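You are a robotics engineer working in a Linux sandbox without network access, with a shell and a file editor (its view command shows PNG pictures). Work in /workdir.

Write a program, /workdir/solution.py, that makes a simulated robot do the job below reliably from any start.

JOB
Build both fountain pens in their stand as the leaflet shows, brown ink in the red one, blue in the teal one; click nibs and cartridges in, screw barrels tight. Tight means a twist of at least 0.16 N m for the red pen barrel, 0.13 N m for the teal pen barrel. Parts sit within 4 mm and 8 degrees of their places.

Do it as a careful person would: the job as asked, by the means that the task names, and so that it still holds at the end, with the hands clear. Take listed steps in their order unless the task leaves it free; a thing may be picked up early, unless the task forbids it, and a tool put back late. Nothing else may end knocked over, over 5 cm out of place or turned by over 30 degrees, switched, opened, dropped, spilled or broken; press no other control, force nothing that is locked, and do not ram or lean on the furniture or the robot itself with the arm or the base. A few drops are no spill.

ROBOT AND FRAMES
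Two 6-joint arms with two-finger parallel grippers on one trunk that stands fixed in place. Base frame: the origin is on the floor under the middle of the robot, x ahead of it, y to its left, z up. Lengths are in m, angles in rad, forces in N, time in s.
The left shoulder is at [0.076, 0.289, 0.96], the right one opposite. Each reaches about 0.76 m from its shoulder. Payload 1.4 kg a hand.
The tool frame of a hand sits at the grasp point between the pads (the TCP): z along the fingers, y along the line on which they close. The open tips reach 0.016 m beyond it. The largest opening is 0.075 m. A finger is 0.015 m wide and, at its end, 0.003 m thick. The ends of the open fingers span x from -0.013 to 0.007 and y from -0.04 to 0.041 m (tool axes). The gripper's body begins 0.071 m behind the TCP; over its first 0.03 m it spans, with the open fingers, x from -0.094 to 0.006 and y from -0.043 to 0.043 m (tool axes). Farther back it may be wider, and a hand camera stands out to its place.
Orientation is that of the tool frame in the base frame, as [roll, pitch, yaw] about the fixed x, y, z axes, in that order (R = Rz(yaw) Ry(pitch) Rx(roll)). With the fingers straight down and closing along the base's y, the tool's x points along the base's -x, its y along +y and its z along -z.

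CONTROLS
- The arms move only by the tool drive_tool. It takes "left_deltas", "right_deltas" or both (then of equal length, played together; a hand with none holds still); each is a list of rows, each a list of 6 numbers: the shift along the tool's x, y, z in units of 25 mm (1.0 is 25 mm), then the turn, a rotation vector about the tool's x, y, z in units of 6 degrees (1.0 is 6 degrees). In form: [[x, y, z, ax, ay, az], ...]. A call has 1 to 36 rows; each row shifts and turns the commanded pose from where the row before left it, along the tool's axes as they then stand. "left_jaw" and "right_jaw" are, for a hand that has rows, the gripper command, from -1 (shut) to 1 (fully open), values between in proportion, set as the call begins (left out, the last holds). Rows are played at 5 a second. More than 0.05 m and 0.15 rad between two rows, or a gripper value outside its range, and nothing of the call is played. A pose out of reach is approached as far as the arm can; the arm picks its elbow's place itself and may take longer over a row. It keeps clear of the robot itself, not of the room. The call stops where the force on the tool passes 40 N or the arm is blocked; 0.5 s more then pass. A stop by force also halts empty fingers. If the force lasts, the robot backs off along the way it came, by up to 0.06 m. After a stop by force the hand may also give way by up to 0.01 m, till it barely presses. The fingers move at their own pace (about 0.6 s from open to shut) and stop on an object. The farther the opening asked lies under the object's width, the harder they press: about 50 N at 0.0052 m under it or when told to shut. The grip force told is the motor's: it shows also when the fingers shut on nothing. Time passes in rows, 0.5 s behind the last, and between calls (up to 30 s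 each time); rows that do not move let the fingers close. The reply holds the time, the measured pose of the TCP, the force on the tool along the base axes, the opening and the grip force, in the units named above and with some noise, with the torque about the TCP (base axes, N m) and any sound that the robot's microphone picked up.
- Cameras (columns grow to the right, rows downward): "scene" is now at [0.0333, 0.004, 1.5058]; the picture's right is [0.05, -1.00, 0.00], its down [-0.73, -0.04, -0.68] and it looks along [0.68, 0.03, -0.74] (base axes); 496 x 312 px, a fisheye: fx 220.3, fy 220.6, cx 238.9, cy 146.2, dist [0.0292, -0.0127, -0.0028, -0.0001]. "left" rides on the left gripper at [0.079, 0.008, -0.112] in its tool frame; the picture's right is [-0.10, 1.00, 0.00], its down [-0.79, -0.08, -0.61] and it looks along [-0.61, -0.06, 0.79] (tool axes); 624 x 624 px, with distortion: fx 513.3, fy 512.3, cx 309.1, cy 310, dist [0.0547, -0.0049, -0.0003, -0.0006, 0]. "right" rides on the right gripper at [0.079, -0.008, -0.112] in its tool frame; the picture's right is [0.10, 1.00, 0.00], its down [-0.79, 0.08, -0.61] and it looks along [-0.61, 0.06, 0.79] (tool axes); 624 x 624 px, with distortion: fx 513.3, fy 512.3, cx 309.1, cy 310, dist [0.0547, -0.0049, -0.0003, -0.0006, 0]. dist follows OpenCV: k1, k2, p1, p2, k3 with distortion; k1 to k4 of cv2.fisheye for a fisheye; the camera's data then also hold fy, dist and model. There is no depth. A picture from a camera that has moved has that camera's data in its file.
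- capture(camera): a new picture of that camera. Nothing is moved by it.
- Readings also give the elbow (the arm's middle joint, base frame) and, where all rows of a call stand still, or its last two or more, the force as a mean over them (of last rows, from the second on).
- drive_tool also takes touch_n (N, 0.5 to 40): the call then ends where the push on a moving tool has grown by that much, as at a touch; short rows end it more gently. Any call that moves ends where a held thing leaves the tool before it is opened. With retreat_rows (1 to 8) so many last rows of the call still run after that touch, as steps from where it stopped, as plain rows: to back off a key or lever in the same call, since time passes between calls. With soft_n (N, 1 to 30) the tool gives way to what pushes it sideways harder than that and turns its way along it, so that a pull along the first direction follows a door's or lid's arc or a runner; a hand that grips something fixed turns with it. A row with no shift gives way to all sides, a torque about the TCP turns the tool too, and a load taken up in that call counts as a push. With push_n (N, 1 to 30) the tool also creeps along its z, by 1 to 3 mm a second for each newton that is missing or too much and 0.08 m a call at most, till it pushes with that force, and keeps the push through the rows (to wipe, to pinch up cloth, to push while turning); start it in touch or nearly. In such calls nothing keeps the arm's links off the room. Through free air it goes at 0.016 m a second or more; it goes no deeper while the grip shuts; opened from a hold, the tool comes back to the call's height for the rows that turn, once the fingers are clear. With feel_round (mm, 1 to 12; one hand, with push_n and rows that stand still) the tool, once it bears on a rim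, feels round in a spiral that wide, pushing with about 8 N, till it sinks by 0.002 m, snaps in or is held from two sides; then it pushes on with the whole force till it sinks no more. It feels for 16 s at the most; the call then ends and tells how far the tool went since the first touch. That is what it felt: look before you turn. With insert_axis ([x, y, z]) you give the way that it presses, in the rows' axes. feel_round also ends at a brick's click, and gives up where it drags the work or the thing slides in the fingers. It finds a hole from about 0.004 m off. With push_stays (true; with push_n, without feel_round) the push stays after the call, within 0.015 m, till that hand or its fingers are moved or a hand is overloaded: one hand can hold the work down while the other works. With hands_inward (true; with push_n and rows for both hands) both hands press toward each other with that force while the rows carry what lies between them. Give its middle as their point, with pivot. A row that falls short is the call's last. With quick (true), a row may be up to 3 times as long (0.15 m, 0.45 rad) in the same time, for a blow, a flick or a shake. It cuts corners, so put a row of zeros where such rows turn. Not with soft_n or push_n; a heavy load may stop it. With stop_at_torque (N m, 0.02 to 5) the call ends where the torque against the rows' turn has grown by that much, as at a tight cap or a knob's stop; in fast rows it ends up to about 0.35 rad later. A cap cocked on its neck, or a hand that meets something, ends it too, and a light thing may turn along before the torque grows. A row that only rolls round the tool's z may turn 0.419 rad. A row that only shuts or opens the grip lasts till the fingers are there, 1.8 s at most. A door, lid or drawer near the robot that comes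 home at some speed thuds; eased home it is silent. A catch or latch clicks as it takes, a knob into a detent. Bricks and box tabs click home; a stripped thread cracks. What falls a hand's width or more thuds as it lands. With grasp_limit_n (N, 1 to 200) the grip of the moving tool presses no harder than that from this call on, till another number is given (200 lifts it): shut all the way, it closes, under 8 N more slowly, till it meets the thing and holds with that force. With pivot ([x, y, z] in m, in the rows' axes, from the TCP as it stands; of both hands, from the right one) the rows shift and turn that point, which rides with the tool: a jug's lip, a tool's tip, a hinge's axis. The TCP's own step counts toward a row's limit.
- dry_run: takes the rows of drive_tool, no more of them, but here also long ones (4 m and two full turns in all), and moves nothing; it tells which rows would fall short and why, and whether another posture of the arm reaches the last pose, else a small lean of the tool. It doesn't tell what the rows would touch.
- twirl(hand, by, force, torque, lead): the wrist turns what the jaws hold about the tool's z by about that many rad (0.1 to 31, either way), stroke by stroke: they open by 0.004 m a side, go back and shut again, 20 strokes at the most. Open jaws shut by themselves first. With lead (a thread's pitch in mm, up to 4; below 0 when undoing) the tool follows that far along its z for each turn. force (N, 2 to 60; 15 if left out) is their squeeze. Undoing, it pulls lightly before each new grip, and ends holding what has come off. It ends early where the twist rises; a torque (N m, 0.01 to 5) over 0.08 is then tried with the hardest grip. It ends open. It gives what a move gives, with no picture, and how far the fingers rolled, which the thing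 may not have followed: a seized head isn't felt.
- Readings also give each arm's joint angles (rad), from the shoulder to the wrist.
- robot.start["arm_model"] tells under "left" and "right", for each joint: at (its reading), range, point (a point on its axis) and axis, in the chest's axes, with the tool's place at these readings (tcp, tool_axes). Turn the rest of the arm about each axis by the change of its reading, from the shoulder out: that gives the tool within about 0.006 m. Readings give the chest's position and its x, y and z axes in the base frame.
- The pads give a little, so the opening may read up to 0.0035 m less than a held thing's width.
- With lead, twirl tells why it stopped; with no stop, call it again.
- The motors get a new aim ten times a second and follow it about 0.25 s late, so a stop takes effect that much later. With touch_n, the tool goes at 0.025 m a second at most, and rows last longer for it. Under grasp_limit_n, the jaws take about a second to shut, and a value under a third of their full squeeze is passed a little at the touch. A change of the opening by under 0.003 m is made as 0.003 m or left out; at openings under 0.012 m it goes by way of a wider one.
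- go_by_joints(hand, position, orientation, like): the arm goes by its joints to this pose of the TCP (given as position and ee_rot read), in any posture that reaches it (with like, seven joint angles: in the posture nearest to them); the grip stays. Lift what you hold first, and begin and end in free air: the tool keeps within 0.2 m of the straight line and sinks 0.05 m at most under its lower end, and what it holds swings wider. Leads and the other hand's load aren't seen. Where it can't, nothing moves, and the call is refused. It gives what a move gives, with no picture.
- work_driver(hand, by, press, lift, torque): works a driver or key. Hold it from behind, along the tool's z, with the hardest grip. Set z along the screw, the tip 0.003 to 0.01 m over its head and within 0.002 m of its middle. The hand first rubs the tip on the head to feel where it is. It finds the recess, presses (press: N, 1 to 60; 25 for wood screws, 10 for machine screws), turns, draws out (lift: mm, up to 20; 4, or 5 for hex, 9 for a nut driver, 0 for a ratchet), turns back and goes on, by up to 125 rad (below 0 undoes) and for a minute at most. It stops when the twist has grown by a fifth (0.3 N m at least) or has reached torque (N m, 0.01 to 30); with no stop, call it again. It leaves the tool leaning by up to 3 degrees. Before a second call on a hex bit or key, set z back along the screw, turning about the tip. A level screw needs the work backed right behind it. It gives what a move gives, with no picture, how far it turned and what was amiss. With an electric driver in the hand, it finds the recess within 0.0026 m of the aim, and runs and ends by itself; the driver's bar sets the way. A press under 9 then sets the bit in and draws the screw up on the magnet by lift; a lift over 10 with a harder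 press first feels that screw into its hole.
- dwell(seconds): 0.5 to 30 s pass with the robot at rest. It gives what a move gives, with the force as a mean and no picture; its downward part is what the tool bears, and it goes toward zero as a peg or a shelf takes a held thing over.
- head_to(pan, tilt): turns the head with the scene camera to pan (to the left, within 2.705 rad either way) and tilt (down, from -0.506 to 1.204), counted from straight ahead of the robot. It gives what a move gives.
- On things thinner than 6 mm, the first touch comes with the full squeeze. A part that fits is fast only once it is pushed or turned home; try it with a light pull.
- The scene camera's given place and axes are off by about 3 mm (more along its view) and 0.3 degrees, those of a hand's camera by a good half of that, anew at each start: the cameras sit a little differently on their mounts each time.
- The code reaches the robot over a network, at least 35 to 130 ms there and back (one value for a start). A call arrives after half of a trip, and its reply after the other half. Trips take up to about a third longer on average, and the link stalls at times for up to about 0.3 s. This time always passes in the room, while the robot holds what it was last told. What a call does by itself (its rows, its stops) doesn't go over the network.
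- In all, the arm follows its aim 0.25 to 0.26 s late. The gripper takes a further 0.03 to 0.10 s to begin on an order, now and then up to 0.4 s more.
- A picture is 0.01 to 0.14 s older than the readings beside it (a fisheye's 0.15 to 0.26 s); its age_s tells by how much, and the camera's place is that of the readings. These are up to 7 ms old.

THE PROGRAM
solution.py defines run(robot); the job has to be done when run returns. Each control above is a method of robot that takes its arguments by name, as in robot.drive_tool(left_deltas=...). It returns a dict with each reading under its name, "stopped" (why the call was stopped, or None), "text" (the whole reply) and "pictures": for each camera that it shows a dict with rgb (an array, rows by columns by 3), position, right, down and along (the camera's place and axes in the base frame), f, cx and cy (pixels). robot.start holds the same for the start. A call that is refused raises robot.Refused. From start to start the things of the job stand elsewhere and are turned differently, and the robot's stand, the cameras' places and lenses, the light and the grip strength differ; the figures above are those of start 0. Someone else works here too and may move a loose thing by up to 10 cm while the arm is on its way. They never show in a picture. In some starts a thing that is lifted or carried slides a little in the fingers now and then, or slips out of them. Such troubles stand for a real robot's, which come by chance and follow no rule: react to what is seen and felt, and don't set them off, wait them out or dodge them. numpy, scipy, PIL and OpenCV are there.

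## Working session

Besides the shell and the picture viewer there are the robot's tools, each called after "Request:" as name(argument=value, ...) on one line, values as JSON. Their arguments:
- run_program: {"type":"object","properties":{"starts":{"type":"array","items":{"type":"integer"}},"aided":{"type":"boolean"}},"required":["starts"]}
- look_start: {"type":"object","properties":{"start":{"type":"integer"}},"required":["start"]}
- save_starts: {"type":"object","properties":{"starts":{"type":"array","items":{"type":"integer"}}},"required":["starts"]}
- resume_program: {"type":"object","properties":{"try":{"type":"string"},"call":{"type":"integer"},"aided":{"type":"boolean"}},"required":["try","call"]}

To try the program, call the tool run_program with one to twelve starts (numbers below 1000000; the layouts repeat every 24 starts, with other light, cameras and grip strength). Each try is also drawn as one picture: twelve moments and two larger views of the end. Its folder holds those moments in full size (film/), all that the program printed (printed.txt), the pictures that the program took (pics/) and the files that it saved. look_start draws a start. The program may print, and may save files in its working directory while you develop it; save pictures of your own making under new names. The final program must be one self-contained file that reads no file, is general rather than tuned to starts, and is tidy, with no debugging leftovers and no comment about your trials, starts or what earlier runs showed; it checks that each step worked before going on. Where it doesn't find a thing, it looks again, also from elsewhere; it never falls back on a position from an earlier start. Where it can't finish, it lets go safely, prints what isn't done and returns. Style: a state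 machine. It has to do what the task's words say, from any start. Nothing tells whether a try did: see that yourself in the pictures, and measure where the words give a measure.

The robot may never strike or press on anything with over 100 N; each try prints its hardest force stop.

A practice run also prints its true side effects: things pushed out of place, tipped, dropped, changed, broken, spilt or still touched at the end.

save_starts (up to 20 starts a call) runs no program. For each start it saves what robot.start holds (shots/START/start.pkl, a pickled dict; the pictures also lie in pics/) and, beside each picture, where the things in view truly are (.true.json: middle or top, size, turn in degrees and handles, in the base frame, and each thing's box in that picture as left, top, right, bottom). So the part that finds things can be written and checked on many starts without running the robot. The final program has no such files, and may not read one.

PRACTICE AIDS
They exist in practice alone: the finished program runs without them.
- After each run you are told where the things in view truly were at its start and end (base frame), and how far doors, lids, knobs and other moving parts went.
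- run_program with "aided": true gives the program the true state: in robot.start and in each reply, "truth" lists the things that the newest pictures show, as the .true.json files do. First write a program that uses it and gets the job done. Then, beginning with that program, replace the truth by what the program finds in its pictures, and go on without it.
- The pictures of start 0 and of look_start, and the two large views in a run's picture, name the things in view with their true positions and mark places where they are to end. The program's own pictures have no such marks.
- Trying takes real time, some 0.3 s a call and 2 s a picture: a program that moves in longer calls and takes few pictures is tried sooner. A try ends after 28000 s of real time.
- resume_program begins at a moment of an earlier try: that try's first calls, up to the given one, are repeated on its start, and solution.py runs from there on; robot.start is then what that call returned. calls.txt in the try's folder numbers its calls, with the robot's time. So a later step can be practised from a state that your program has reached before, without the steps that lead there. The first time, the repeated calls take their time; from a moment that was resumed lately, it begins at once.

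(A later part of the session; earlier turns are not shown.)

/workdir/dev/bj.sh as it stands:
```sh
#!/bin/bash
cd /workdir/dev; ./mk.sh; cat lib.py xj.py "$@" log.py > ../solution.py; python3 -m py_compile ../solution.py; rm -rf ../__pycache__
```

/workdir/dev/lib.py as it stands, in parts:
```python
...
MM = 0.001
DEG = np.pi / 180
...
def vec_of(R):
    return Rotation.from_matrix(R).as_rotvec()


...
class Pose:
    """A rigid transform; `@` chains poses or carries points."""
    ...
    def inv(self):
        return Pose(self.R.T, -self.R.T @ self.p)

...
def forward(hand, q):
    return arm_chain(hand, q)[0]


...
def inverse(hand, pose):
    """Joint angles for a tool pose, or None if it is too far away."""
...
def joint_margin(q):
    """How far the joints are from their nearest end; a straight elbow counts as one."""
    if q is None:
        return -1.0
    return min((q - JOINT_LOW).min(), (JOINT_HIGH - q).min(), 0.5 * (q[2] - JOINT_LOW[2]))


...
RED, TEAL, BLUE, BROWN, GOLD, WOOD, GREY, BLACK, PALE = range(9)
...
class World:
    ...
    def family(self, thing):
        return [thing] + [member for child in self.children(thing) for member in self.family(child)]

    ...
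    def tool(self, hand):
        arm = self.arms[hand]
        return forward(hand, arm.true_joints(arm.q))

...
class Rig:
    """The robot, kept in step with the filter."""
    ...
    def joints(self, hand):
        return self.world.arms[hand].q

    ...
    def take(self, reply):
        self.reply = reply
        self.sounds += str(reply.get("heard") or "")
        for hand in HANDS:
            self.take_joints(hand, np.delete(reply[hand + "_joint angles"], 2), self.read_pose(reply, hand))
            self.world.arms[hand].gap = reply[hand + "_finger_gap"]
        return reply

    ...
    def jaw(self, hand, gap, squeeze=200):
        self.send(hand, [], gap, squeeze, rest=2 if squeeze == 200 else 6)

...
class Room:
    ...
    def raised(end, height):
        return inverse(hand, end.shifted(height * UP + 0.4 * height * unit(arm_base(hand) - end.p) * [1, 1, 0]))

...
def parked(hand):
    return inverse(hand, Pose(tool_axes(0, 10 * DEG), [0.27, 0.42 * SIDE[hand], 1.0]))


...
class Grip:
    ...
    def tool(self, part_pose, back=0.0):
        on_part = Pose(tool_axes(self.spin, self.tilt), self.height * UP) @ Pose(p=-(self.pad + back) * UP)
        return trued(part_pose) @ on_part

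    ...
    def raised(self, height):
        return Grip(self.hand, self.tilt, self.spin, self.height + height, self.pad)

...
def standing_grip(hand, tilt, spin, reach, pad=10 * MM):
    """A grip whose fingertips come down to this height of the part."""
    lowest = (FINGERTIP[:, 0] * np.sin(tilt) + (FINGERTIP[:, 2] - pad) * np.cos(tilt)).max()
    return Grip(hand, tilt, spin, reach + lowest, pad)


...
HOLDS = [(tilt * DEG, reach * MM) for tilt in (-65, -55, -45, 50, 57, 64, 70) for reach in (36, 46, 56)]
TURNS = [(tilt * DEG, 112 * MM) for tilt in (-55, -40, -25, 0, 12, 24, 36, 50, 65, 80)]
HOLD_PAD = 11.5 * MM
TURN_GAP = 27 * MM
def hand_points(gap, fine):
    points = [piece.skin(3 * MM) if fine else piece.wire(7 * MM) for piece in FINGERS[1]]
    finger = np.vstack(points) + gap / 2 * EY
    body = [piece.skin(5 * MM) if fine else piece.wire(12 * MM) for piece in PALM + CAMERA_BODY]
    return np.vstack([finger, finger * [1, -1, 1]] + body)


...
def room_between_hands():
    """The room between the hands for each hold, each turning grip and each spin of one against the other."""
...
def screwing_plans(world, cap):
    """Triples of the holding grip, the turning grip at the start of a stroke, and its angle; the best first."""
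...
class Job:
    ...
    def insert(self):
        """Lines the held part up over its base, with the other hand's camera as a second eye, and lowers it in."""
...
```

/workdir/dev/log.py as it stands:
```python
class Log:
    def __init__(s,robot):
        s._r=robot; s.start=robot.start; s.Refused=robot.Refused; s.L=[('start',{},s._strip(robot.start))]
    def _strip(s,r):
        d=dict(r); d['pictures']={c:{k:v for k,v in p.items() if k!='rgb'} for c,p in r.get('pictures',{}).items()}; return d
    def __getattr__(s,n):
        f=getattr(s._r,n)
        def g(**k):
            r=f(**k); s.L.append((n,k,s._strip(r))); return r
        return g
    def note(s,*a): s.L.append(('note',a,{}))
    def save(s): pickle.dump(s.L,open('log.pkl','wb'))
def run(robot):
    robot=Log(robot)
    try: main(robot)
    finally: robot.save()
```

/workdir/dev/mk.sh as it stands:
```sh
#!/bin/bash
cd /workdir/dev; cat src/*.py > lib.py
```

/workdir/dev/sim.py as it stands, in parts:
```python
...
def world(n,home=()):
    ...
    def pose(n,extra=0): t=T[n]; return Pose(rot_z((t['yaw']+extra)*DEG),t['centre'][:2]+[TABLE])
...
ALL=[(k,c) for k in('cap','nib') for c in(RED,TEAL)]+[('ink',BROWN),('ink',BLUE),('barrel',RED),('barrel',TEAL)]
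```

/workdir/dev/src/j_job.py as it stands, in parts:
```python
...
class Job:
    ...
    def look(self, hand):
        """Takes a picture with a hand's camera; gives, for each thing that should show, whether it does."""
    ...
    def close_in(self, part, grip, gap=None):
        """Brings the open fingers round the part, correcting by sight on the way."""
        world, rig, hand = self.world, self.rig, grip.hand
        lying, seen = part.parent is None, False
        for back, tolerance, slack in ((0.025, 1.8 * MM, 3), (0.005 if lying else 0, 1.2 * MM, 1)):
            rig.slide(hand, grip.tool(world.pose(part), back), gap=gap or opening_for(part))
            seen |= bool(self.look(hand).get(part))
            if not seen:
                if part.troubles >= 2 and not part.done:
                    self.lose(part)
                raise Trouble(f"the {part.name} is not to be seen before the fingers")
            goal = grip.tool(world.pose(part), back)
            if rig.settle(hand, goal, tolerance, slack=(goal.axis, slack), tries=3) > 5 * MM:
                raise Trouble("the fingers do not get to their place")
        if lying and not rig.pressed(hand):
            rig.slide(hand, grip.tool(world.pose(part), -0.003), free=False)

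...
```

```bash
cd /workdir/dev; cat data.py mont.py lay.py; cat ../runs/017_start21/printed.txt; ls ../runs/017_start21; cd ..; python3 dev/lay.py | head -60
```

```text
import pickle,glob,json,cv2,numpy as np,os
def load(run):
    run=sorted(glob.glob(f'/workdir/runs/{run}*'),key=len)[0]
    L=pickle.load(open(run+'/log.pkl','rb'))
    files={c:sorted(glob.glob(f'{run}/pics/*_{c}.png')) for c in('left','right','scene')}
    idx={c:0 for c in files}; shots=[]; last=None
    for n,k,r in L:
        if 'left_position' in r: last=r
        for c,p in r.get('pictures',{}).items():
            f=files[c][idx[c]]; idx[c]+=1
            p=dict(p); p['file']=f
            shots.append(dict(cam=c,pic=p,r=last,truth=r.get('truth')))
    return L,shots
def rgb(s):
    p=dict(s['pic']); p['rgb']=cv2.imread(p['file'])[:,:,::-1].copy(); return p
import cv2,glob,numpy as np,sys
def mont(ims,cols=3,scale=1.0,out='/workdir/dev/m.png'):
    ims=[cv2.resize(i,None,fx=scale,fy=scale,interpolation=cv2.INTER_AREA if scale<1 else cv2.INTER_CUBIC) for i in ims]
    H=max(i.shape[0] for i in ims);W=max(i.shape[1] for i in ims)
    rows=(len(ims)+cols-1)//cols
    M=np.zeros((rows*H,cols*W,3),np.uint8)
    for k,i in enumerate(ims): M[k//cols*H:k//cols*H+i.shape[0],k%cols*W:k%cols*W+i.shape[1]]=i
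    cv2.imwrite(out,M)
if __name__=='__main__':
    cols=int(sys.argv[1]);sc=float(sys.argv[2]);ims=[]
    for f in sys.argv[3:]:
        im=cv2.imread(f)
        if 'scene' not in f and 'film' not in f: im=im[::-1,::-1].copy()
        cv2.putText(im,f.split('/')[-1][:-4],(5,25),0,0.9,(0,255,255),2); ims.append(im)
    mont(ims,cols,sc)
import json,pickle
for s in range(24):
    T={}
    for c in ('scene','left','right'):
        for t in json.load(open(f'shots/{s}/pics/000_{c}.true.json'))['things']:
            T[(t['name'],tuple(t['centre']))]=t
    d=pickle.load(open(f'shots/{s}/start.pkl','rb'))
    print('start',s,d['left_position'],d['right_position'],d['head pan, tilt'],d['chest position'])
    for k in sorted(T):
        t=T[k]; print('   ',t['name'].ljust(20),t['centre'],t['size'],t['yaw'],t['tilt'],t['foot_top_z'], {a:b for a,b in t.items() if a not in('name','centre','size','yaw','tilt','foot_top_z','box')})
== survey   call 2 t 699 cpu 0
    stand [438.88  16.07 740.  ] 82
    holder [442.72 230.53 740.  ] -2
    holder [ 412.22 -201.28  740.  ] -2
    red cap [445.14  60.63 748.  ] 82
    brown cartridge [445.14  60.63 820.  ] 82
    red barrel [445.14  60.63 823.  ] 82
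    teal cap [432.62 -28.49 748.  ] 82
    blue cartridge [ 387.23 -200.55  774.  ] -2
    teal barrel [ 487.19 -203.46  786.  ] -2
    teal nib section [303.26  77.48 748.  ] 10
    red nib section [445.14  60.63 769.  ] 82
== check red barrel  call 8 t 711 cpu 1
  look 1 l d [-4.2  5.   5.1] redbar:82 sta:100 hol:81 teabar:65 teacap:86 rednib:85
check red barrel [ 0.12 -0.19  1.62]
== screw red barrel  call 11 t 720 cpu 1
[('left', -45, 70, 65, 100, 60), ('left', -45, 80, 65, 110, 60), ('left', -45, 70, 65, 90, 50), ('left', -45, 80, 65, 100, 50), ('left', -45, 90, 65, 110, 50), ('left', -45, 90, 65, 110, 50), ('left', -45, 70, 65, 80, 40), ('left', -45, 80, 65, 90, 40), ('left', -45, 90, 65, 100, 40), ('left', -45, 70, 80, 110, 130)]
plan left -45.0 70.0 0.0627175144212722 65.0 100.0 59.99999999999999
  look 2 l d [-1.  -0.1 -2.7] redbar:95 sta:82 teanib:62 rednib:60 redcap:71
  look 3 l d [-0.1  3.4 -0.4] redbar:83 sta:83 teanib:60 rednib:84
red barrel: the red cap is not to be seen before the fingers
== recover red barrel  call 17 t 746 cpu 8
stopped
calls.txt
dump.pkl
film
film.png
log.pkl
o001.jpg
o002.jpg
o003.jpg
pics
printed.txt
solution.py
start 0 [0.3245, 0.0911, 0.966] [0.3469, -0.19, 0.9656] [0.051, 0.826] [-0.0002, 0.0001, 0.9601]
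    blue ink cartridge   [0.427, 0.225, 0.793] [0.007, 0.007, 0.038] -23.0 0 [0.774, 0.812] {}
    brown ink cartridge  [0.478, -0.157, 0.793] [0.007, 0.007, 0.038] -11.0 0 [0.774, 0.812] {}
    pen leaflet          [0.724, 0.05, 0.873] [0.42, 0.193, 0.265] -90.0 0 [0.74, 1.005] {}
    pen part holder      [0.45, 0.215, 0.772] [0.19, 0.06, 0.065] -23.0 0 [0.74, 0.805] {}
    pen part holder      [0.502, -0.162, 0.772] [0.19, 0.06, 0.065] -11.0 0 [0.74, 0.805] {}
    pen stand            [0.574, 0.016, 0.756] [0.16, 0.075, 0.032] -91.0 0 [0.74, 0.772] {}
    red nib section      [0.477, -0.022, 0.748] [0.016, 0.016, 0.062] -153.0 90 [0.738, 0.757] {}
    teal desk pen cap    [0.527, -0.167, 0.794] [0.016, 0.016, 0.06] -11.0 0 [0.764, 0.824] {}
    teal nib section     [0.395, 0.001, 0.748] [0.016, 0.016, 0.062] 10.0 90 [0.74, 0.756] {}
    teal pen barrel      [0.576, -0.176, 0.823] [0.016, 0.016, 0.074] -11.0 0 [0.786, 0.86] {}
start 1 [0.2729, 0.4461, 1.0128] [0.2886, -0.1695, 0.997] [0.496, 1.033] [-0.0001, 0.0, 0.96]
    brown ink cartridge  [0.495, -0.152, 0.793] [0.007, 0.007, 0.038] -13.0 0 [0.774, 0.812] {}
    pen part holder      [0.52, -0.157, 0.772] [0.19, 0.06, 0.065] -13.0 0 [0.74, 0.805] {}
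    pen stand            [0.508, 0.034, 0.756] [0.16, 0.075, 0.032] 146.0 0 [0.74, 0.772] {}
    red nib section      [0.61, -0.271, 0.748] [0.016, 0.016, 0.062] -118.0 90 [0.738, 0.758] {}
    red pen barrel       [0.618, 0.168, 0.823] [0.016, 0.016, 0.074] -4.0 0 [0.786, 0.86] {}
    teal desk pen cap    [0.544, -0.163, 0.794] [0.016, 0.016, 0.06] -13.0 0 [0.764, 0.824] {}
    teal nib section     [0.427, 0.184, 0.748] [0.016, 0.016, 0.062] 74.0 90 [0.74, 0.756] {}
    teal pen barrel      [0.593, -0.175, 0.823] [0.016, 0.016, 0.074] -13.0 0 [0.786, 0.86] {}
start 2 [0.2908, 0.4082, 0.9649] [0.2954, -0.2641, 0.9653] [-0.473, 1.182] [0.0, -0.0, 0.9601]
    blue ink cartridge   [0.439, 0.208, 0.793] [0.007, 0.007, 0.038] -8.0 0 [0.774, 0.812] {}
    brown ink cartridge  [0.422, -0.214, 0.793] [0.007, 0.007, 0.038] -4.0 0 [0.774, 0.812] {}
    pen part holder      [0.447, -0.216, 0.772] [0.19, 0.06, 0.065] -4.0 0 [0.74, 0.805] {}
    pen part holder      [0.463, 0.205, 0.772] [0.19, 0.06, 0.065] -8.0 0 [0.74, 0.805] {}
    pen stand            [0.428, -0.063, 0.756] [0.16, 0.075, 0.032] 155.0 0 [0.74, 0.772] {}
    red desk pen cap     [0.488, 0.201, 0.794] [0.016, 0.016, 0.06] -8.0 0 [0.764, 0.824] {}
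    red pen barrel       [0.538, 0.194, 0.823] [0.016, 0.016, 0.074] -8.0 0 [0.786, 0.86] {}
    teal desk pen cap    [0.472, -0.218, 0.794] [0.016, 0.016, 0.06] -4.0 0 [0.764, 0.824] {}
    teal nib section     [0.479, 0.107, 0.748] [0.016, 0.016, 0.062] -48.0 90 [0.74, 0.756] {}
    teal pen barrel      [0.521, -0.222, 0.823] [0.016, 0.016, 0.074] -4.0 0 [0.786, 0.86] {}
start 3 [0.271, 0.0484, 0.9995] [0.3573, -0.253, 0.9661] [0.37, 1.201] [0.0001, -0.0001, 0.9599]
    blue ink cartridge   [0.319, 0.209, 0.793] [0.007, 0.007, 0.038] -2.0 0 [0.774, 0.812] {}
    brown ink cartridge  [0.327, -0.177, 0.793] [0.007, 0.007, 0.038] 6.0 0 [0.774, 0.812] {}
    pen leaflet          [0.604, 0.02, 0.873] [0.42, 0.193, 0.265] -89.0 0 [0.74, 1.005] {}
    pen part holder      [0.344, 0.208, 0.772] [0.19, 0.06, 0.065] -2.0 0 [0.74, 0.805] {}
    pen part holder      [0.352, -0.175, 0.772] [0.19, 0.06, 0.065] 6.0 0 [0.74, 0.805] {}
    pen stand            [0.38, 0.07, 0.756] [0.16, 0.075, 0.032] -37.0 0 [0.74, 0.772] {}
    red desk pen cap     [0.369, 0.207, 0.794] [0.016, 0.016, 0.06] -2.0 0 [0.764, 0.824] {}
    red nib section      [0.492, -0.282, 0.748] [0.016, 0.016, 0.062] -32.0 90 [0.738, 0.757] {}
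    red pen barrel       [0.419, 0.206, 0.823] [0.016, 0.016, 0.074] -2.0 0 [0.786, 0.86] {}
    teal desk pen cap    [0.376, -0.172, 0.794] [0.016, 0.016, 0.06] 6.0 0 [0.764, 0.824] {}
    teal nib section     [0.426, -0.082, 0.748] [0.016, 0.016, 0.062] -70.0 90 [0.74, 0.756] {}
    teal pen barrel      [0.426, -0.166, 0.823] [0.016, 0.016, 0.074] 6.0 0 [0.786, 0.86] {}
start 4 [0.3229, 0.0945, 0.9678] [0.2828, -0.1767, 1.029] [0.185, 0.873] [0.0, 0.0001, 0.9598]
    brown ink cartridge  [0.43, -0.127, 0.793] [0.007, 0.007, 0.038] 15.0 0 [0.774, 0.812] {}
    pen leaflet          [0.715, -0.003, 0.873] [0.42, 0.193, 0.265] -87.0 0 [0.74, 1.005] {}
    pen part holder      [0.455, -0.12, 0.772] [0.19, 0.06, 0.065] 15.0 0 [0.74, 0.805] {}
    pen part holder      [0.49, 0.252, 0.772] [0.19, 0.06, 0.065] 6.0 0 [0.74, 0.805] {}
    pen stand            [0.464, 0.006, 0.756] [0.16, 0.075, 0.032] 178.0 0 [0.74, 0.772] {}
    red nib section      [0.519, 0.118, 0.748] [0.016, 0.016, 0.062] -18.0 90 [0.74, 0.756] {}
    red pen barrel       [0.565, 0.259, 0.823] [0.016, 0.016, 0.074] 6.0 0 [0.786, 0.86] {}
    teal desk pen cap    [0.479, -0.114, 0.794] [0.016, 0.016, 0.06] 15.0 0 [0.764, 0.824] {}
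    teal nib section     [0.432, 0.144, 0.748] [0.016, 0.016, 0.062] -127.0 90 [0.74, 0.756] {}
    teal pen barrel      [0.527, -0.1, 0.823] [0.016, 0.016, 0.074] 15.0 0 [0.786, 0.86] {}
start 5 [0.2917, 0.4149, 0.9621] [0.3223, -0.229, 1.0086] [-0.108, 0.639] [-0.0001, -0.0001, 0.9601]
    blue ink cartridge   [0.454, 0.228, 0.793] [0.007, 0.007, 0.038] -10.0 0 [0.774, 0.812] {}
    brown ink cartridge  [0.475, -0.194, 0.793] [0.007, 0.007, 0.038] -10.0 0 [0.774, 0.812] {}
    pen part holder      [0.479, 0.224, 0.772] [0.19, 0.06, 0.065] -10.0 0 [0.74, 0.805] {}
    pen part holder      [0.5, -0.198, 0.772] [0.19, 0.06, 0.065] -10.0 0 [0.74, 0.805] {}Traceback (most recent call last):
  File "/workdir/dev/lay.py", line 10, in <module>
    t=T[k]; print('   ',t['name'].ljust(20),t['centre'],t['size'],t['yaw'],t['tilt'],t['foot_top_z'], {a:b for a,b in t.items() if a not in('name','centre','size','yaw','tilt','foot_top_z','box')})
            ~~~~~^^^^^^^^^^^^^^^^^^^^^^^^^^^^^^^^^^^^^^^^^^^^^^^^^^^^^^^^^^^^^^^^^^^^^^^^^^^^^^^^^^^^^^^^^^^^^^^^^^^^^^^^^^^^^^^^^^^^^^^^^^^^^^^^^^^^^^^^^^^^^^^^^^^^^^^^^^^^^^^^^^^^^^^^^^^^^^^^^^^^
BrokenPipeError: [Errno 32] Broken pipe
```

```bash
cd /workdir; cat runs/013_start21/printed.txt | cut -c1-220 | tail -60; cat dev/x5.py | head -80
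```

```text
     red nib section ([0.451, 0.061, 0.8], 40.0, 2, '')
     red desk pen cap ([0.451, 0.06, 0.778], -134.0, 2, '')
turn 50 call 70 miss [-1.7  5.2 -0.6] [1.9 0.3 0.2] F [-1.7, 0.5, -0.8] [-0.07, -0.09, 0.09] gap 0.0146 50.4 
     lead [ 0.61  0.44 -2.5   2.7   0.35 -0.3 ]
     red pen barrel ([0.452, 0.062, 0.859], -55.0, 1, '')
     red nib section ([0.451, 0.061, 0.8], 36.0, 2, '')
     red desk pen cap ([0.451, 0.06, 0.778], -139.0, 2, '')
turn 75 call 71 miss [0.2 5.3 1.5] [ 1.5 -0.2  0.5] F [-6.2, 3.5, 5.2] [-0.03, -0.01, 0.1] gap 0.0144 49.6 
     lead [ 0.43  3.53 -2.3   2.18  0.19 -0.07]
     red pen barrel ([0.452, 0.062, 0.859], -80.0, 1, '')
     red nib section ([0.451, 0.061, 0.8], 31.0, 2, '')
     red desk pen cap ([0.451, 0.06, 0.778], -144.0, 2, '')
turn 100 call 72 miss [1.4 3.1 1.8] [ 0.9 -0.4  0.3] F [-6.7, 3.1, 3.6] [-0.21, 0.09, 0.09] gap 0.0146 49.7 
     lead [-0.04  3.55 -2.41  1.76  2.26 -0.13]
     red pen barrel ([0.453, 0.063, 0.859], -105.0, 2, '')
     red nib section ([0.452, 0.061, 0.8], 27.0, 2, '')
     red desk pen cap ([0.451, 0.06, 0.778], -148.0, 2, '')
 look 14 right turned d [-0.2  0.1  0. ] [0.01 0.01 0.03] stand:1.00 holderL:0.79 barrel0:0.77 cap0:0.61 nib0:0.59 ink2:1.00
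     red pen barrel ([0.453, 0.063, 0.859], -105.0, 2, '')
back call 76 miss [-0.7 -4.4 -0.1] [-0.7  0.2  0.2] F [-8.7, 3.2, -0.7] [-0.11, 0.02, -0.09] gap 0.0296 0.0 
turn -50 call 78 miss [-3.4 -3.4 -0.5] [ 0.5  0.5 -0.3] F [9.1, -4.4, 4.5] [0.06, 0.06, 0.07] gap 0.0144 49.8 
     lead [ 0.83  0.6  -0.83  0.17 -0.49 -0.11]
     red pen barrel ([0.45, 0.063, 0.859], -129.0, 2, '')
     red nib section ([0.45, 0.061, 0.8], 14.0, 2, '')
     red desk pen cap ([0.45, 0.06, 0.778], -161.0, 2, '')
turn -25 call 79 miss [-4.5 -0.4 -0.6] [ 0.8  0.9 -0.3] F [8.8, -5.2, 4.8] [0.07, 0.08, 0.12] gap 0.0144 50.0 
     lead [ 0.91  0.53 -0.67  0.6  -0.52 -0.3 ]
     red pen barrel ([0.45, 0.063, 0.859], -154.0, 2, '')
     red nib section ([0.45, 0.061, 0.8], 5.0, 2, '')
     red desk pen cap ([0.45, 0.06, 0.778], -170.0, 2, '')
turn 0 call 80 miss [-4.4  1.4 -1. ] [ 1.4  0.9 -0.3] F [7.6, -5.6, 4.9] [0.07, 0.05, 0.12] gap 0.0142 50.0 
     lead [ 0.89  0.69 -0.88  1.01 -0.18 -0.39]
     red pen barrel ([0.45, 0.064, 0.859], -179.0, 3, '')
     red nib section ([0.45, 0.061, 0.8], -2.0, 3, '')
     red desk pen cap ([0.45, 0.06, 0.778], -177.0, 3, '')
turn 25 call 81 miss [-3.2  2.7 -0.8] [ 1.7  0.5 -0. ] F [6.1, -3.9, 5.1] [-0.04, -0.1, 0.08] gap 0.0142 50.3 
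     lead [ 0.85  0.59 -0.74  2.92  0.17 -0.29]
     red pen barrel ([0.451, 0.064, 0.859], 156.0, 3, '')
     red nib section ([0.451, 0.061, 0.8], -7.0, 3, '')
     red desk pen cap ([0.451, 0.06, 0.778], 178.0, 3, '')
turn 50 call 82 miss [-1.5  3.8 -1. ] [1.7 0.3 0.1] F [-1.0, -0.1, -0.8] [-0.07, -0.12, 0.11] gap 0.0142 50.7 
     lead [ 0.65  0.66 -2.79  2.75  0.12 -0.33]
     red pen barrel ([0.452, 0.065, 0.859], 131.0, 3, '')
     red nib section ([0.451, 0.061, 0.8], -12.0, 3, '')
     red desk pen cap ([0.451, 0.06, 0.778], 173.0, 3, '')
turn 75 call 83 miss [-0.9  3.5  0.9] [1.5 0.  0.2] F [-4.3, 2.0, 4.8] [0.02, 0.03, 0.07] gap 0.0142 50.1 
     lead [ 0.63  3.79 -2.63  2.46  0.01 -0.11]
     red pen barrel ([0.453, 0.064, 0.859], 105.0, 3, '')
     red nib section ([0.452, 0.061, 0.8], -17.0, 3, '')
     red desk pen cap ([0.451, 0.06, 0.778], 169.0, 3, '')
turn 100 call 84 miss [-0.2  1.4  1.1] [ 0.8 -0.1  0.3] F [-9.0, 4.0, 3.8] [-0.18, 0.06, 0.06] gap 0.0142 49.9 
     lead [ 0.06  3.66 -2.45  1.81  2.01  0.09]
     red pen barrel ([0.455, 0.064, 0.859], 80.0, 4, '')
     red nib section ([0.453, 0.061, 0.8], -22.0, 4, '')
     red desk pen cap ([0.452, 0.06, 0.778], 164.0, 4, '')
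 look 15 right turned d [-0.3  0.2  0.2] [-0.01  0.01 -0.01] stand:1.00 holderL:0.79 barrel0:0.74 nib0:0.47 cap0:0.63 ink2:1.00
open call 86  F [-3.4, 1.8, 0.5] [-0.12, -0.01, 0.08] gap 0.0342 0.0 
 look 16 right after d [-0.1  0.1 -0.2] [ 0.03  0.01 -0.02] barrel0:0.98 stand:1.00 holderL:0.81 nib0:0.56 cap0:0.79 ink2:1.00
     red pen barrel ([0.451, 0.059, 0.859], 79.0, 0, '')
     red nib section ([0.451, 0.059, 0.8], -23.0, 0, '')
def main(robot):
    x=X(robot); x.setup(); rig,w=x.rig,x.w; h='left'; sv,arm=rig.servos[h],w.arms[h]
    p=np.array([0.52,-0.125,TABLE]); tip=np.array([.007,0,.016])
    for t in range(30,60,2):
        R=tool_axes(bearing(p-arm_base(h)),t*DEG); goal=Pose(R,p-R@tip)
        if joint_margin(arm.read_joints(goal.shifted(.05*UP)))>0.12 and joint_margin(arm.read_joints(goal))>0.12: break
    print('tilt',t,norm((p-arm_base(h))[:2]))
    rig.jaw(h,0.06)
    print(rig.travel(h,goal.shifted(0.09*UP),0.01)); x.look(h,'far'); rig.jaw(h,0)
    def down():
        rig.slide(h,goal.shifted(0.012*UP)); rig.slide(h,goal.shifted(-0.002*UP),free=False); x.say(h,'touch',goal,tip)
    def lag():
        a,b=forward(h,sv.aim),forward(h,rig.joints(h)); print('      lag',round(norm(a.p-b.p)/MM),round(norm(vec_of(a.R@b.R.T))/DEG,1),((sv.aim-rig.joints(h))/DEG).round(1))
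    def sync():
        T=forward(h,arm.read_joints(goal.shifted(0.04*UP)))
        try:
            rig.take(robot.go_by_joints(hand=h,position=T.p.tolist(),orientation=Rotation.from_matrix(T.R).as_euler('xyz').tolist())); sv.aim=inverse(h,T)
        except robot.Refused as e: print('refused',e); sv.aim=rig.joints(h).copy(); rig.slide(h,goal.shifted(0.04*UP))
        x.say(h,'sync',goal,tip)
    def ff(F):
        ok=rig.send(h,[q+rig.load_lead(h,q,tip,-F*UP)],rest=2); x.say(h,'ff %g'%F,goal,tip); lag(); return ok
    def push(F,n=15,**k):
        ax=(forward(h,sv.aim).R.T@-UP).tolist()
        try: r=rig.take(robot.drive_tool(left_deltas=[REST_ROW]*n,push_n=F,insert_axis=ax,**k))
        except robot.Refused as e: print('refused',e); return
        x.say(h,'push %g'%F,goal,tip); print('     ',r['t'],r['stopped'],r.get('left_mean force'),[l for l in r['text'].split('\n') if not l.startswith(('left_','right_','chest','head','t:'))])
    down(); q=rig.joints(h).copy()
    for F in(8,12,14,16,17,18,19,20,21,22,24,26,28):
        if not ff(F): break
    sync(); down()
    push(28,25); push(28,25); push(28,25)
    rig.take(robot.dwell(seconds=1)); x.say(h,'dwell',goal,tip)
    sync(); down(); q=rig.joints(h).copy()
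    ff(14); push(28,25); push(28,25,push_stays=True); push(28,25,push_stays=True)
    rig.take(robot.dwell(seconds=1)); x.say(h,'dwell',goal,tip)
    sync()
```

```bash
cd /workdir/dev; export OMP_NUM_THREADS=1; python3 - <<'E'
import re
p='src/j_job.py'; s=open(p).read()
s=s.replace("            seen |= bool(self.look(hand).get(part))\n","            seen |= any(map(self.look(hand).get, world.family(part)))\n")
open(p,'w').write(s)
E
./mk.sh
cat > t.py <<'E'
from sim import *
import time
w,P,T=world(21,ALL)
t=time.time(); tab=room_between_hands(); print(time.time()-t)
for j,(tt,_) in enumerate(TURNS):
    print('turn',round(tt/DEG))
    for i,(ht,hr) in enumerate(HOLDS):
        if round(hr*1000) in (36,46) and round(ht/DEG) in(-65,-55,-45,64,70): print('   ',round(ht/DEG),round(hr*1000),' '.join('%3d'%v for v in (tab[i,j,:19]*1000)))
    if j>4: break
E
python3 t.py
```

```text
4.9482738971710205
turn -55
    -65 36  -4  -3  -3  -3  -3  -2   3  13  18  18  18  18  18  18  18  18  18  18  18
    -65 46  -2  -3  -3  -2  -2  -2   5  15  18  18  18  18  18  18  18  18  18  18  18
    -55 36  -4  -5  -4  -2  -3  -2   0   8  17  18  18  18  18  18  18  18  18  18  18
    -55 46  -5  -4  -4  -2  -2  -1  -1   5  16  18  18  18  18  18  18  18  18  18  18
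    -45 36  -5  -3  -3  -2  -3  -2  -1   0   9  18  18  18  18  18  18  18  18  18  18
    -45 46  -5  -3  -4  -3  -2  -1  -1   0   6  16  18  18  18  18  18  18  18  18  18
    64 36  10   7   5   3   2   2   2  -1  -1  -2  -2  -3  -2  -2  -2  -3  -5  -4  -6
    64 46   8   5   2   0   0   0   0   0  -1  -2  -2  -3  -2  -2  -2  -2  -5  -3  -5
    70 36  18  15  13  11  10   9   8   8   2  -2  -2  -3  -3  -2  -3  -3  -5  -5  -5
    70 46  15  12   9   7   6   6   6   5   3  -2  -1  -2  -2  -3  -2  -2  -5  -5  -5
turn -40
    -65 36  -3  -4  -3  -3  -2  -3  -3   2  11  18  18  18  18  18  18  18  18  18  18
    -65 46  -3  -4  -3  -3  -3  -2  -2   6  15  18  18  18  18  18  18  18  18  18  18
    -55 36  -2  -3  -3  -3  -2  -2  -2  -3   5  13  18  18  18  18  18  18  18  18  18
    -55 46  -3  -3  -3  -3  -3  -3  -2  -1   6  15  18  18  18  18  18  18  18  18  18
    -45 36  -5  -3  -3  -3  -2  -3  -2   0   2   6  11  17  18  18  18  18  18  18  18
    -45 46  -5  -3  -4  -3  -3  -2  -2   3   8  13  18  18  18  18  18  18  18  18  18
    64 36   9   7   4   2   2   3  -1  -2  -2  -3  -3  -3  -3  -3  -2  -3  -4  -4  -5
    64 46   7   4   2   0   0   0   0  -1  -2  -2  -2  -3  -3  -3  -2  -3  -5  -3  -6
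    70 36  17  14  12  10   9   9   9   5   0  -2  -2  -3  -3  -3  -2  -3  -5  -5  -5
    70 46  14  11   9   6   6   6   6   4  -2  -2  -2  -2  -2  -3  -2  -3  -5  -5  -5
turn -25
    -65 36  -4  -3  -3  -3  -3  -2  -2   2   9  14  18  18  18  18  18  18  18  18  18
    -65 46  -2  -3  -3  -4  -3  -2  -2   2   9  14  18  18  18  18  18  18  18  18  18
    -55 36  -3  -3  -3  -3  -3  -3  -3  -4  -3  -1   4  11  18  18  18  18  18  18  18
    -55 46  -3  -4  -3  -3  -3  -2  -2  -3  -2   0   6  14  18  18  18  18  18  18  18
    -45 36  -3  -3  -3  -4  -3  -3  -4  -3  -3  -2  -1   3   7  10  14  17  18  18  18
    -45 46  -3  -3  -3  -3  -3  -4  -3  -3  -3  -3   1   7  11  14  17  17  18  18  18
    64 36   9   7   4   1   2  -1  -2  -2  -2  -2  -3  -2  -2  -3  -2  -3  -4  -5  -5
    64 46   7   4   2   0   0  -2  -2  -2  -2  -3  -3  -3  -2  -3  -3  -2  -4  -4  -5
    70 36  17  14  11   9   8   9   6   2   0  -2  -2  -2  -3  -3  -3  -3  -3  -3  -4
    70 46  13  11   8   6   5   5   4   0  -2  -2  -2  -2  -3  -3  -3  -3  -3  -4  -4
turn 0
    -65 36  -4  -3  -3  -4  -3  -3   0   4   9  14  13  14  16  18  18  18  18  18  18
    -65 46  -4  -3  -3  -3  -3  -3  -2   2   9  14  13  14  15  18  18  18  18  18  18
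    -55 36  -4  -3  -3  -3  -4  -3  -3  -3  -3  -3  -3  -3  -3  -2   0   7  13  14  14
    -55 46  -3  -3  -3  -4  -4  -3  -3  -3  -3  -2  -1  -1  -2  -1   0   4   4   4   5
    -45 36  -3  -3  -4  -3  -4  -3  -4  -4  -4  -3  -3  -3  -3  -3  -3  -2  -3  -2  -3
    -45 46  -3  -3  -3  -3  -3  -3  -3  -3  -3  -3  -3  -3  -2  -3  -2  -2  -3  -3  -3
    64 36   5   1  -2  -2  -2  -2  -2  -2  -2  -2  -3  -3  -3  -3  -3  -3  -3  -3  -3
    64 46   5   0  -2  -1  -2  -2  -2  -2  -3  -2  -2  -2  -3  -3  -3  -3  -4  -3  -3
    70 36  17  12   8   5   2   0   0   0   0  -1  -2  -2  -2  -2  -2  -2  -3  -3  -1
    70 46  13  10   7   2   0  -1  -1  -2  -2  -2  -2  -3  -3  -3  -4  -2  -2  -3  -3
turn 12
    -65 36   0  -2  -3  -3  -3  -3   3  10  14  14  11   9   8   9  12  12  11  11  11
    -65 46  -1  -4  -1  -4  -3  -1   0   6   9  14  10   8   7   8  10   4   1   1   1
    -55 36  -3  -4  -3  -3  -3  -4  -3  -4  -3  -3  -3  -3  -3  -3  -3  -3  -2   2   6
    -55 46  -4  -3  -4  -4  -3  -3  -3  -3  -3  -2  -3  -1  -3  -1  -2  -2  -2   0   2
    -45 36  -2  -3  -4  -3  -4  -4  -4  -4  -4  -4  -3  -3  -3  -3  -4  -3  -3  -3  -3
    -45 46  -4  -3  -3  -4  -3  -3  -3  -3  -4  -3  -3  -3  -3  -3  -3  -3  -2  -3  -2
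    64 36  -2  -1  -2  -2  -1  -3  -2  -2  -2  -2  -2  -2  -2  -3  -3  -2  -2  -2  -1
    64 46  -2  -2  -2  -2  -2  -2  -2  -3  -3  -2  -2  -3  -3  -2  -3  -3  -3  -3  -3
    70 36   9   4   1  -1  -2  -1   0   1  -1  -1  -2  -1  -2  -2  -2  -2  -2  -2  -2
    70 46   7   2  -2  -1  -2  -2  -2  -2  -2  -2  -2  -2  -2  -2  -2  -2  -1  -2  -2
turn 24
    -65 36  18  15  13  11  10  11  12  15  18  14   9   3   0   0   0   2   6   6   7
    -65 46  11   8   6   4   3   4   6  12  14  14   9   2   0   0   0   0  -1  -2  -1
    -55 36  -3  -4  -3  -3  -3  -4  -3  -3  -3  -3  -3  -3  -2  -3  -4  -3  -3  -3  -3
    -55 46  -1  -3  -4  -4  -4  -3  -4  -3  -3  -3  -3  -3  -2  -2  -2  -2  -3  -3  -2
    -45 36  -3  -4  -4  -3  -3  -4  -3  -3  -3  -4  -4  -4  -4  -4  -4  -3  -3  -4  -4
    -45 46  -3  -3  -4  -3  -4  -3  -3  -4  -3  -3  -4  -3  -3  -3  -4  -3  -3  -3  -3
    64 36  -4  -4  -4  -2  -2  -2  -2  -2  -2  -2  -2  -2  -2  -1  -3  -2  -2  -1  -1
    64 46  -4  -4  -3  -3  -2  -2  -2  -3  -2  -3  -2  -2  -2  -2  -2  -2  -2  -2  -2
    70 36  -3  -3  -4  -1  -2  -1  -2  -2  -1  -2   0   0   2   2   1   0   1   3   6
    70 46  -3  -3  -4  -2  -2  -2  -2  -2  -2  -1  -2  -1   0  -1  -2  -2  -1   0   2
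```

```bash
cd /workdir/dev; export OMP_NUM_THREADS=1; cat > t.py <<'E'
from sim import *
import time
for n in range(24):
    w,P,T=world(n,ALL)
    for c in(RED,TEAL):
        t=time.time(); pl=screwing_plans(w,P['cap',c]); p=w.pose(P['cap',c]).p
        print(n,c,p[:2],'%.1fs'%(time.time()-t),len(pl),[(p[0].hand[0],round(p[0].tilt/DEG),round(p[0].spin/DEG),round(p[0].height/MM),round(p[1].tilt/DEG),round(p[1].spin/DEG),round(p[2]/DEG)) for p in pl[:2]])
E
python3 t.py
```

```text
0 0 [0.575 0.061] 5.7s 0 []
0 1 [ 0.573 -0.029] 0.7s 0 []
no holder 1 L
1 0 [0.545 0.009] 0.8s 101 [('l', -65, 80, 62, 36, 80, 90), ('l', -55, 80, 53, 65, 90, 70)]
1 1 [0.471 0.059] 0.9s 140 [('l', -55, 80, 63, 65, 100, 80), ('l', -55, 80, 63, 50, 110, 60)]
2 0 [ 0.469 -0.082] 0.8s 115 [('l', -65, 70, 62, 36, 100, 120), ('l', -65, 70, 62, 36, 90, 110)]
2 1 [ 0.387 -0.044] 1.1s 449 [('l', -65, 200, 62, 0, 80, 150), ('l', -65, 210, 62, 0, 80, 150)]
3 0 [0.344 0.097] 1.1s 139 [('r', -65, 170, 62, 0, 40, 150), ('r', -65, 170, 62, 0, 30, 140)]
3 1 [0.416 0.043] 1.0s 96 [('r', -45, 290, 43, -25, 80, 20), ('r', -45, 290, 53, -25, 80, 20)]
4 0 [0.509 0.004] 0.8s 65 [('l', -65, 80, 62, 36, 90, 100), ('l', -65, 80, 62, 36, 80, 90)]
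4 1 [0.419 0.008] 1.0s 257 [('l', -65, 70, 62, 36, 120, 140), ('l', -65, 70, 62, 36, 110, 130)]
5 0 [ 0.537 -0.071] 0.7s 57 [('l', -55, 80, 53, 50, 90, 40), ('l', -55, 80, 63, 50, 90, 40)]
5 1 [ 0.447 -0.065] 1.0s 201 [('l', -65, 70, 62, 36, 110, 130), ('l', -65, 70, 62, 36, 100, 120)]
6 0 [0.479 0.032] 0.9s 139 [('r', -65, 280, 62, 36, 10, 110), ('r', -65, 280, 62, 36, 0, 100)]
6 1 [0.389 0.02 ] 1.1s 578 [('r', -65, 160, 62, 0, 70, 50), ('r', -65, 290, 62, 0, 70, 50)]
7 0 [0.415 0.116] 1.0s 123 [('r', -55, 170, 43, 0, 10, 40), ('r', -55, 170, 43, 0, 0, 30)]
7 1 [0.495 0.076] 0.9s 37 [('r', -55, 280, 43, 50, 320, 60), ('r', -55, 280, 53, 50, 320, 60)]
8 0 [0.478 0.009] 0.9s 137 [('l', -65, 70, 62, 36, 100, 120), ('l', -55, 70, 53, 65, 100, 90)]
8 1 [0.414 0.071] 1.0s 84 [('r', -65, 160, 62, 0, 30, 150), ('r', -65, 160, 62, 0, 20, 140)]
9 0 [0.406 0.04 ] 1.1s 241 [('r', -65, 160, 62, 0, 70, 50), ('r', -65, 150, 62, 0, 70, 50)]
9 1 [0.484 0.086] 0.8s 148 [('r', -65, 290, 62, 36, 20, 120), ('r', -65, 290, 62, 36, 10, 110)]
no holder 10 R
10 0 [0.527 0.055] 0.8s 52 [('l', -55, 80, 63, 80, 50, 70), ('l', -55, 80, 63, 50, 90, 40)]
10 1 [ 0.537 -0.035] 0.8s 11 [('r', -45, 280, 63, 80, 10, 40), ('r', -45, 270, 63, 80, 0, 30)]
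no holder 11 L
11 0 [ 0.547 -0.012] 0.8s 78 [('r', -45, 280, 63, 80, 340, 60), ('r', -55, 280, 43, 65, 350, 70)]
11 1 [0.609 0.054] 0.6s 4 [('r', 70, 90, 64, 50, 320, 40), ('r', 70, 90, 64, 50, 300, 20)]
12 0 [0.429 0.018] 1.0s 107 [('l', -55, 80, 63, 65, 110, 90), ('l', -55, 80, 63, 65, 100, 80)]
12 1 [0.369 0.086] 1.0s 105 [('r', -65, 160, 62, 0, 30, 150), ('r', -65, 170, 62, 0, 40, 150)]
13 0 [ 0.441 -0.061] 1.0s 285 [('l', -65, 70, 62, 36, 110, 130), ('l', -65, 70, 62, 36, 100, 120)]
13 1 [ 0.525 -0.093] 0.7s 38 [('l', -45, 80, 43, 65, 90, 50), ('l', -45, 80, 43, 65, 90, 40)]
14 0 [0.405 0.107] 0.9s 184 [('r', -65, 290, 62, 0, 80, 70), ('r', -65, 290, 62, 0, 70, 50)]
14 1 [0.315 0.117] 1.0s 333 [('r', -65, 170, 62, 0, 40, 150), ('r', -65, 170, 62, 0, 30, 140)]
15 0 [0.57  0.011] 0.7s 19 [('l', -45, 90, 53, 80, 30, 30), ('l', -45, 90, 63, 80, 30, 30)]
15 1 [ 0.564 -0.079] 0.7s 0 []
16 0 [0.372 0.006] 1.1s 212 [('r', -65, 150, 62, 0, 60, 50), ('r', -65, 160, 62, 0, 70, 50)]
16 1 [0.438 0.068] 1.0s 158 [('r', -65, 160, 62, 0, 80, 40), ('r', -65, 160, 62, 0, 80, 30)]
17 0 [0.534 0.048] 0.8s 0 []
17 1 [0.552 0.136] 0.7s 0 []
18 0 [ 0.376 -0.055] 1.1s 458 [('l', -65, 200, 62, 0, 80, 150), ('l', -65, 200, 62, 0, 70, 140)]
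18 1 [ 0.45  -0.105] 0.9s 119 [('l', -65, 70, 62, 36, 110, 130), ('l', -65, 70, 62, 36, 100, 120)]
19 0 [0.44  0.011] 1.0s 27 [('r', -65, 150, 62, 12, 290, 40), ('r', -65, 150, 62, 12, 280, 30)]
19 1 [0.46  0.099] 0.9s 98 [('r', -65, 160, 62, 0, 80, 30), ('r', -65, 160, 62, 0, 80, 20)]
20 0 [ 0.446 -0.067] 0.9s 30 [('l', -65, 200, 62, 0, 310, 30), ('l', -65, 200, 62, 0, 300, 20)]
20 1 [0.446 0.023] 1.0s 84 [('l', -55, 80, 63, 50, 110, 50), ('l', -45, 60, 43, 80, 40, 60)]
21 0 [0.45 0.06] 1.0s 48 [('r', -65, 160, 62, 0, 80, 20), ('r', -65, 160, 62, 12, 300, 60)]
21 1 [ 0.438 -0.03 ] 1.0s 60 [('l', -65, 200, 62, 12, 120, 60), ('r', -45, 280, 63, 80, 10, 60)]
22 0 [0.461 0.03 ] 0.9s 62 [('r', -45, 290, 53, 80, 20, 60), ('r', -45, 290, 63, 80, 20, 60)]
22 1 [0.501 0.11 ] 0.8s 0 []
23 0 [ 0.409 -0.02 ] 0.9s 223 [('l', -65, 70, 62, 36, 120, 140), ('l', -65, 70, 62, 36, 110, 130)]
23 1 [ 0.319 -0.016] 1.1s 588 [('l', -65, 190, 62, 0, 90, 150), ('l', -65, 200, 62, 0, 90, 150)]
```

```bash
cd /workdir/dev; export OMP_NUM_THREADS=1; cat > y2.py <<'E'
def main(robot):
    rig=Rig(robot); w=rig.world
    pen=Pose(p=[0.44,-0.03,0.86])
    def goto(h,T):
        rig.take(robot.go_by_joints(hand=h,position=T.p.tolist(),orientation=Rotation.from_matrix(T.R).as_euler('xyz').tolist(),like=np.insert(inverse(h,T),2,0).tolist())); rig.servos[h].aim=inverse(h,T)
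    def rows(T0,Ts):
        out=[]
        for T in Ts:
            st=T0.inv()@T; out.append(np.r_[st.p/.025,vec_of(st.R)/(6*DEG)].tolist()); T0=T
        return out
    def dist(A,ga,B,gb):
        t=cKDTree(A@hand_points(ga,True)); pts=B@hand_points(gb,True); d,i=t.query(pts); k=d.argmin()
        return '%.1f a%s b%s'%(d[k]/MM,((A.inv()@t.data[i[k]])/MM).round(),((B.inv()@pts[k])/MM).round())
    goto('right',forward('right',parked('right')))
    H=standing_grip('left',-65*DEG,70*DEG,56*MM,HOLD_PAD).tool(pen)
    goto('left',H); rig.jaw('left',0.015); rig.jaw('right',TURN_GAP)
    A=forward('left',rig.joints('left')); print('left off',(A.p-H.p)/MM,vec_of(A.R@H.R.T)/DEG)
    out=[]
    for tilt,spin in((36,70),(36,40),(50,70),(65,70),(80,60),(24,100),(0,-30),(50,20),(80,20)):
        g=standing_grip('right',tilt*DEG,spin*DEG,112*MM)
        B0=g.raised(0.05).tool(pen)
        if joint_margin(inverse('right',B0))<0: print('no reach',tilt,spin); continue
        try: goto('right',B0)
        except robot.Refused as e: print('refused',tilt,spin,e); continue
        Ts=[g.raised(0.04-0.002*i).tool(pen) for i in range(36)]
        r=robot.dry_run(right_deltas=rows(B0,Ts))
        print('---',tilt,spin,{k:v for k,v in r.items() if k not in('pictures',)})
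        out.append((tilt,spin,A,Ts,r['text']))
        print([(i+1,dist(A,.015,Ts[i],TURN_GAP)) for i in range(5,36,5)])
E
./bj.sh y2.py
```

```text
(no output)
```

Request:
run_program(starts=[0])

```text
start 0: the program ran to its end; ended at 16 s after 18 calls; force stops 0; side effects: none; picture: runs/018_start0/film.png
truly, at the start (base frame, m): pen stand middle [0.574, 0.016, 0.756], turned -91.0 degrees; teal desk pen cap middle [0.527, -0.167, 0.794], turned -11.0 degrees; red nib section middle [0.477, -0.022, 0.748], turned -153.0 degrees; brown ink cartridge middle [0.478, -0.157, 0.793], turned -11.0 degrees; teal nib section middle [0.395, 0.001, 0.748], turned 10.0 degrees; blue ink cartridge middle [0.427, 0.225, 0.793], turned -23.0 degrees; teal pen barrel middle [0.576, -0.176, 0.823], turned -11.0 degrees; pen part holder middle [0.502, -0.162, 0.772], turned -11.0 degrees; pen part holder middle [0.45, 0.215, 0.772], turned -23.0 degrees; pen leaflet middle [0.724, 0.05, 0.873], turned -90.0 degrees
truly, at the end (base frame, m): pen stand middle [0.574, 0.016, 0.756], turned -91.0 degrees; teal desk pen cap middle [0.527, -0.167, 0.794], turned -11.0 degrees; red nib section middle [0.477, -0.022, 0.748], turned -153.0 degrees; brown ink cartridge middle [0.478, -0.157, 0.793], turned -11.0 degrees; red pen barrel middle [0.519, 0.186, 0.823], turned -23.0 degrees; teal nib section middle [0.395, 0.001, 0.748], turned 10.0 degrees; blue ink cartridge middle [0.427, 0.225, 0.793], turned -23.0 degrees; pen part holder middle [0.502, -0.162, 0.772], turned -11.0 degrees; pen part holder middle [0.45, 0.215, 0.772], turned -23.0 degrees; pen leaflet middle [0.724, 0.05, 0.873], turned -90.0 degrees
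n reach': ''}
[(6, '34.5 a[ 104.   15. -106.] b[-52.  30. -34.]'), (11, '31.0 a[ 104.   15. -106.] b[-68.  34. -44.]'), (16, '25.3 a[ 104.   15. -106.] b[-74.  35. -46.]'), (21, '19.6 a[ 104.   11. -106.] b[-83.  36. -49.]'), (26, '14.0 a[ 104.   11. -106.] b[-89.  37. -51.]'), (31, '9.5 a[ 104.   11. -106.] b[-94.  37. -53.]'), (36, '9.7 a[ 7. 11. -1.] b[ 7. 16. 16.]')]
--- 50 70 {'stopped': None, 'text': 'every row is in reach', 'every row is in reach': ''}
[(6, '61.6 a[ 104.  -18. -106.] b[-41. -15. -24.]'), (11, '56.9 a[  8.  12. -19.] b[ 7. 16. 16.]'), (16, '48.0 a[  8.  13. -13.] b[ 7. 16. 16.]'), (21, '39.1 a[  7.  13. -10.] b[ 7. 16. 16.]'), (26, '30.2 a[ 7. 13. -4.] b[ 7. 16. 16.]'), (31, '21.4 a[ 7. 13. -1.] b[ 7. 16. 16.]'), (36, '12.7 a[ 7. 11.  4.] b[ 7. 16. 16.]')]
--- 65 70 {'stopped': None, 'text': 'every row is in reach', 'every row is in reach': ''}
[(6, '64.7 a[  8.  13. -26.] b[ 7. 16. 16.]'), (11, '55.8 a[  8.  14. -21.] b[ 7. 16. 16.]'), (16, '46.9 a[  8.  13. -16.] b[ 7. 16. 16.]'), (21, '38.1 a[  8.  13. -13.] b[ 7. 16. 16.]'), (26, '29.1 a[ 7. 13. -7.] b[ 7. 16. 16.]'), (31, '20.3 a[ 7. 13. -1.] b[ 7. 16. 16.]'), (36, '11.4 a[ 7. 13.  2.] b[ 7. 16. 16.]')]
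--- 80 60 {'stopped': None, 'text': 'every row is in reach', 'every row is in reach': ''}
[(6, '62.5 a[  8.  13. -30.] b[ 7. 16. 16.]'), (11, '53.6 a[  8.  13. -25.] b[ 7. 16. 16.]'), (16, '44.7 a[  8.  12. -22.] b[ 7. 16. 16.]'), (21, '35.8 a[  8.  13. -16.] b[ 7. 16. 16.]'), (26, '26.9 a[  8.  12. -13.] b[ 7. 16. 16.]'), (31, '18.0 a[ 7. 13. -7.] b[ 7. 16. 16.]'), (36, '9.2 a[ 7. 11. -1.] b[ 7. 16. 16.]')]
no reach 24 100
no reach 0 -30
--- 50 20 {'stopped': None, 'text': 'every row is in reach', 'every row is in reach': ''}
[(6, '40.8 a[ 104.   15. -106.] b[-49.  29. -31.]'), (11, '38.9 a[ 104.   18. -106.] b[-57.  32. -38.]'), (16, '36.3 a[ 104.   18. -106.] b[-68.  34. -44.]'), (21, '33.0 a[ 104.   15. -106.] b[-77.  35. -47.]'), (26, '24.6 a[  8.   8. -17.] b[ 7. 16. 16.]'), (31, '15.7 a[  7.   8. -10.] b[ 7. 16. 16.]'), (36, '6.8 a[ 7.  8. -7.] b[ 7. 16. 16.]')]
--- 80 20 {'stopped': None, 'text': 'every row is in reach', 'every row is in reach': ''}
[(6, '59.1 a[  8.  10. -37.] b[ 7. 16. 16.]'), (11, '50.2 a[  8.   9. -31.] b[ 7. 16. 16.]'), (16, '41.3 a[  8.   9. -27.] b[ 7. 16. 16.]'), (21, '32.4 a[  8.   8. -22.] b[ 7. 16. 16.]'), (26, '23.6 a[  8.   8. -18.] b[ 7. 16. 16.]'), (31, '14.8 a[  8.   8. -13.] b[ 7. 16. 16.]'), (36, '6.6 a[  7.   8. -10.] b[ 7. 16. 16.]')]
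```

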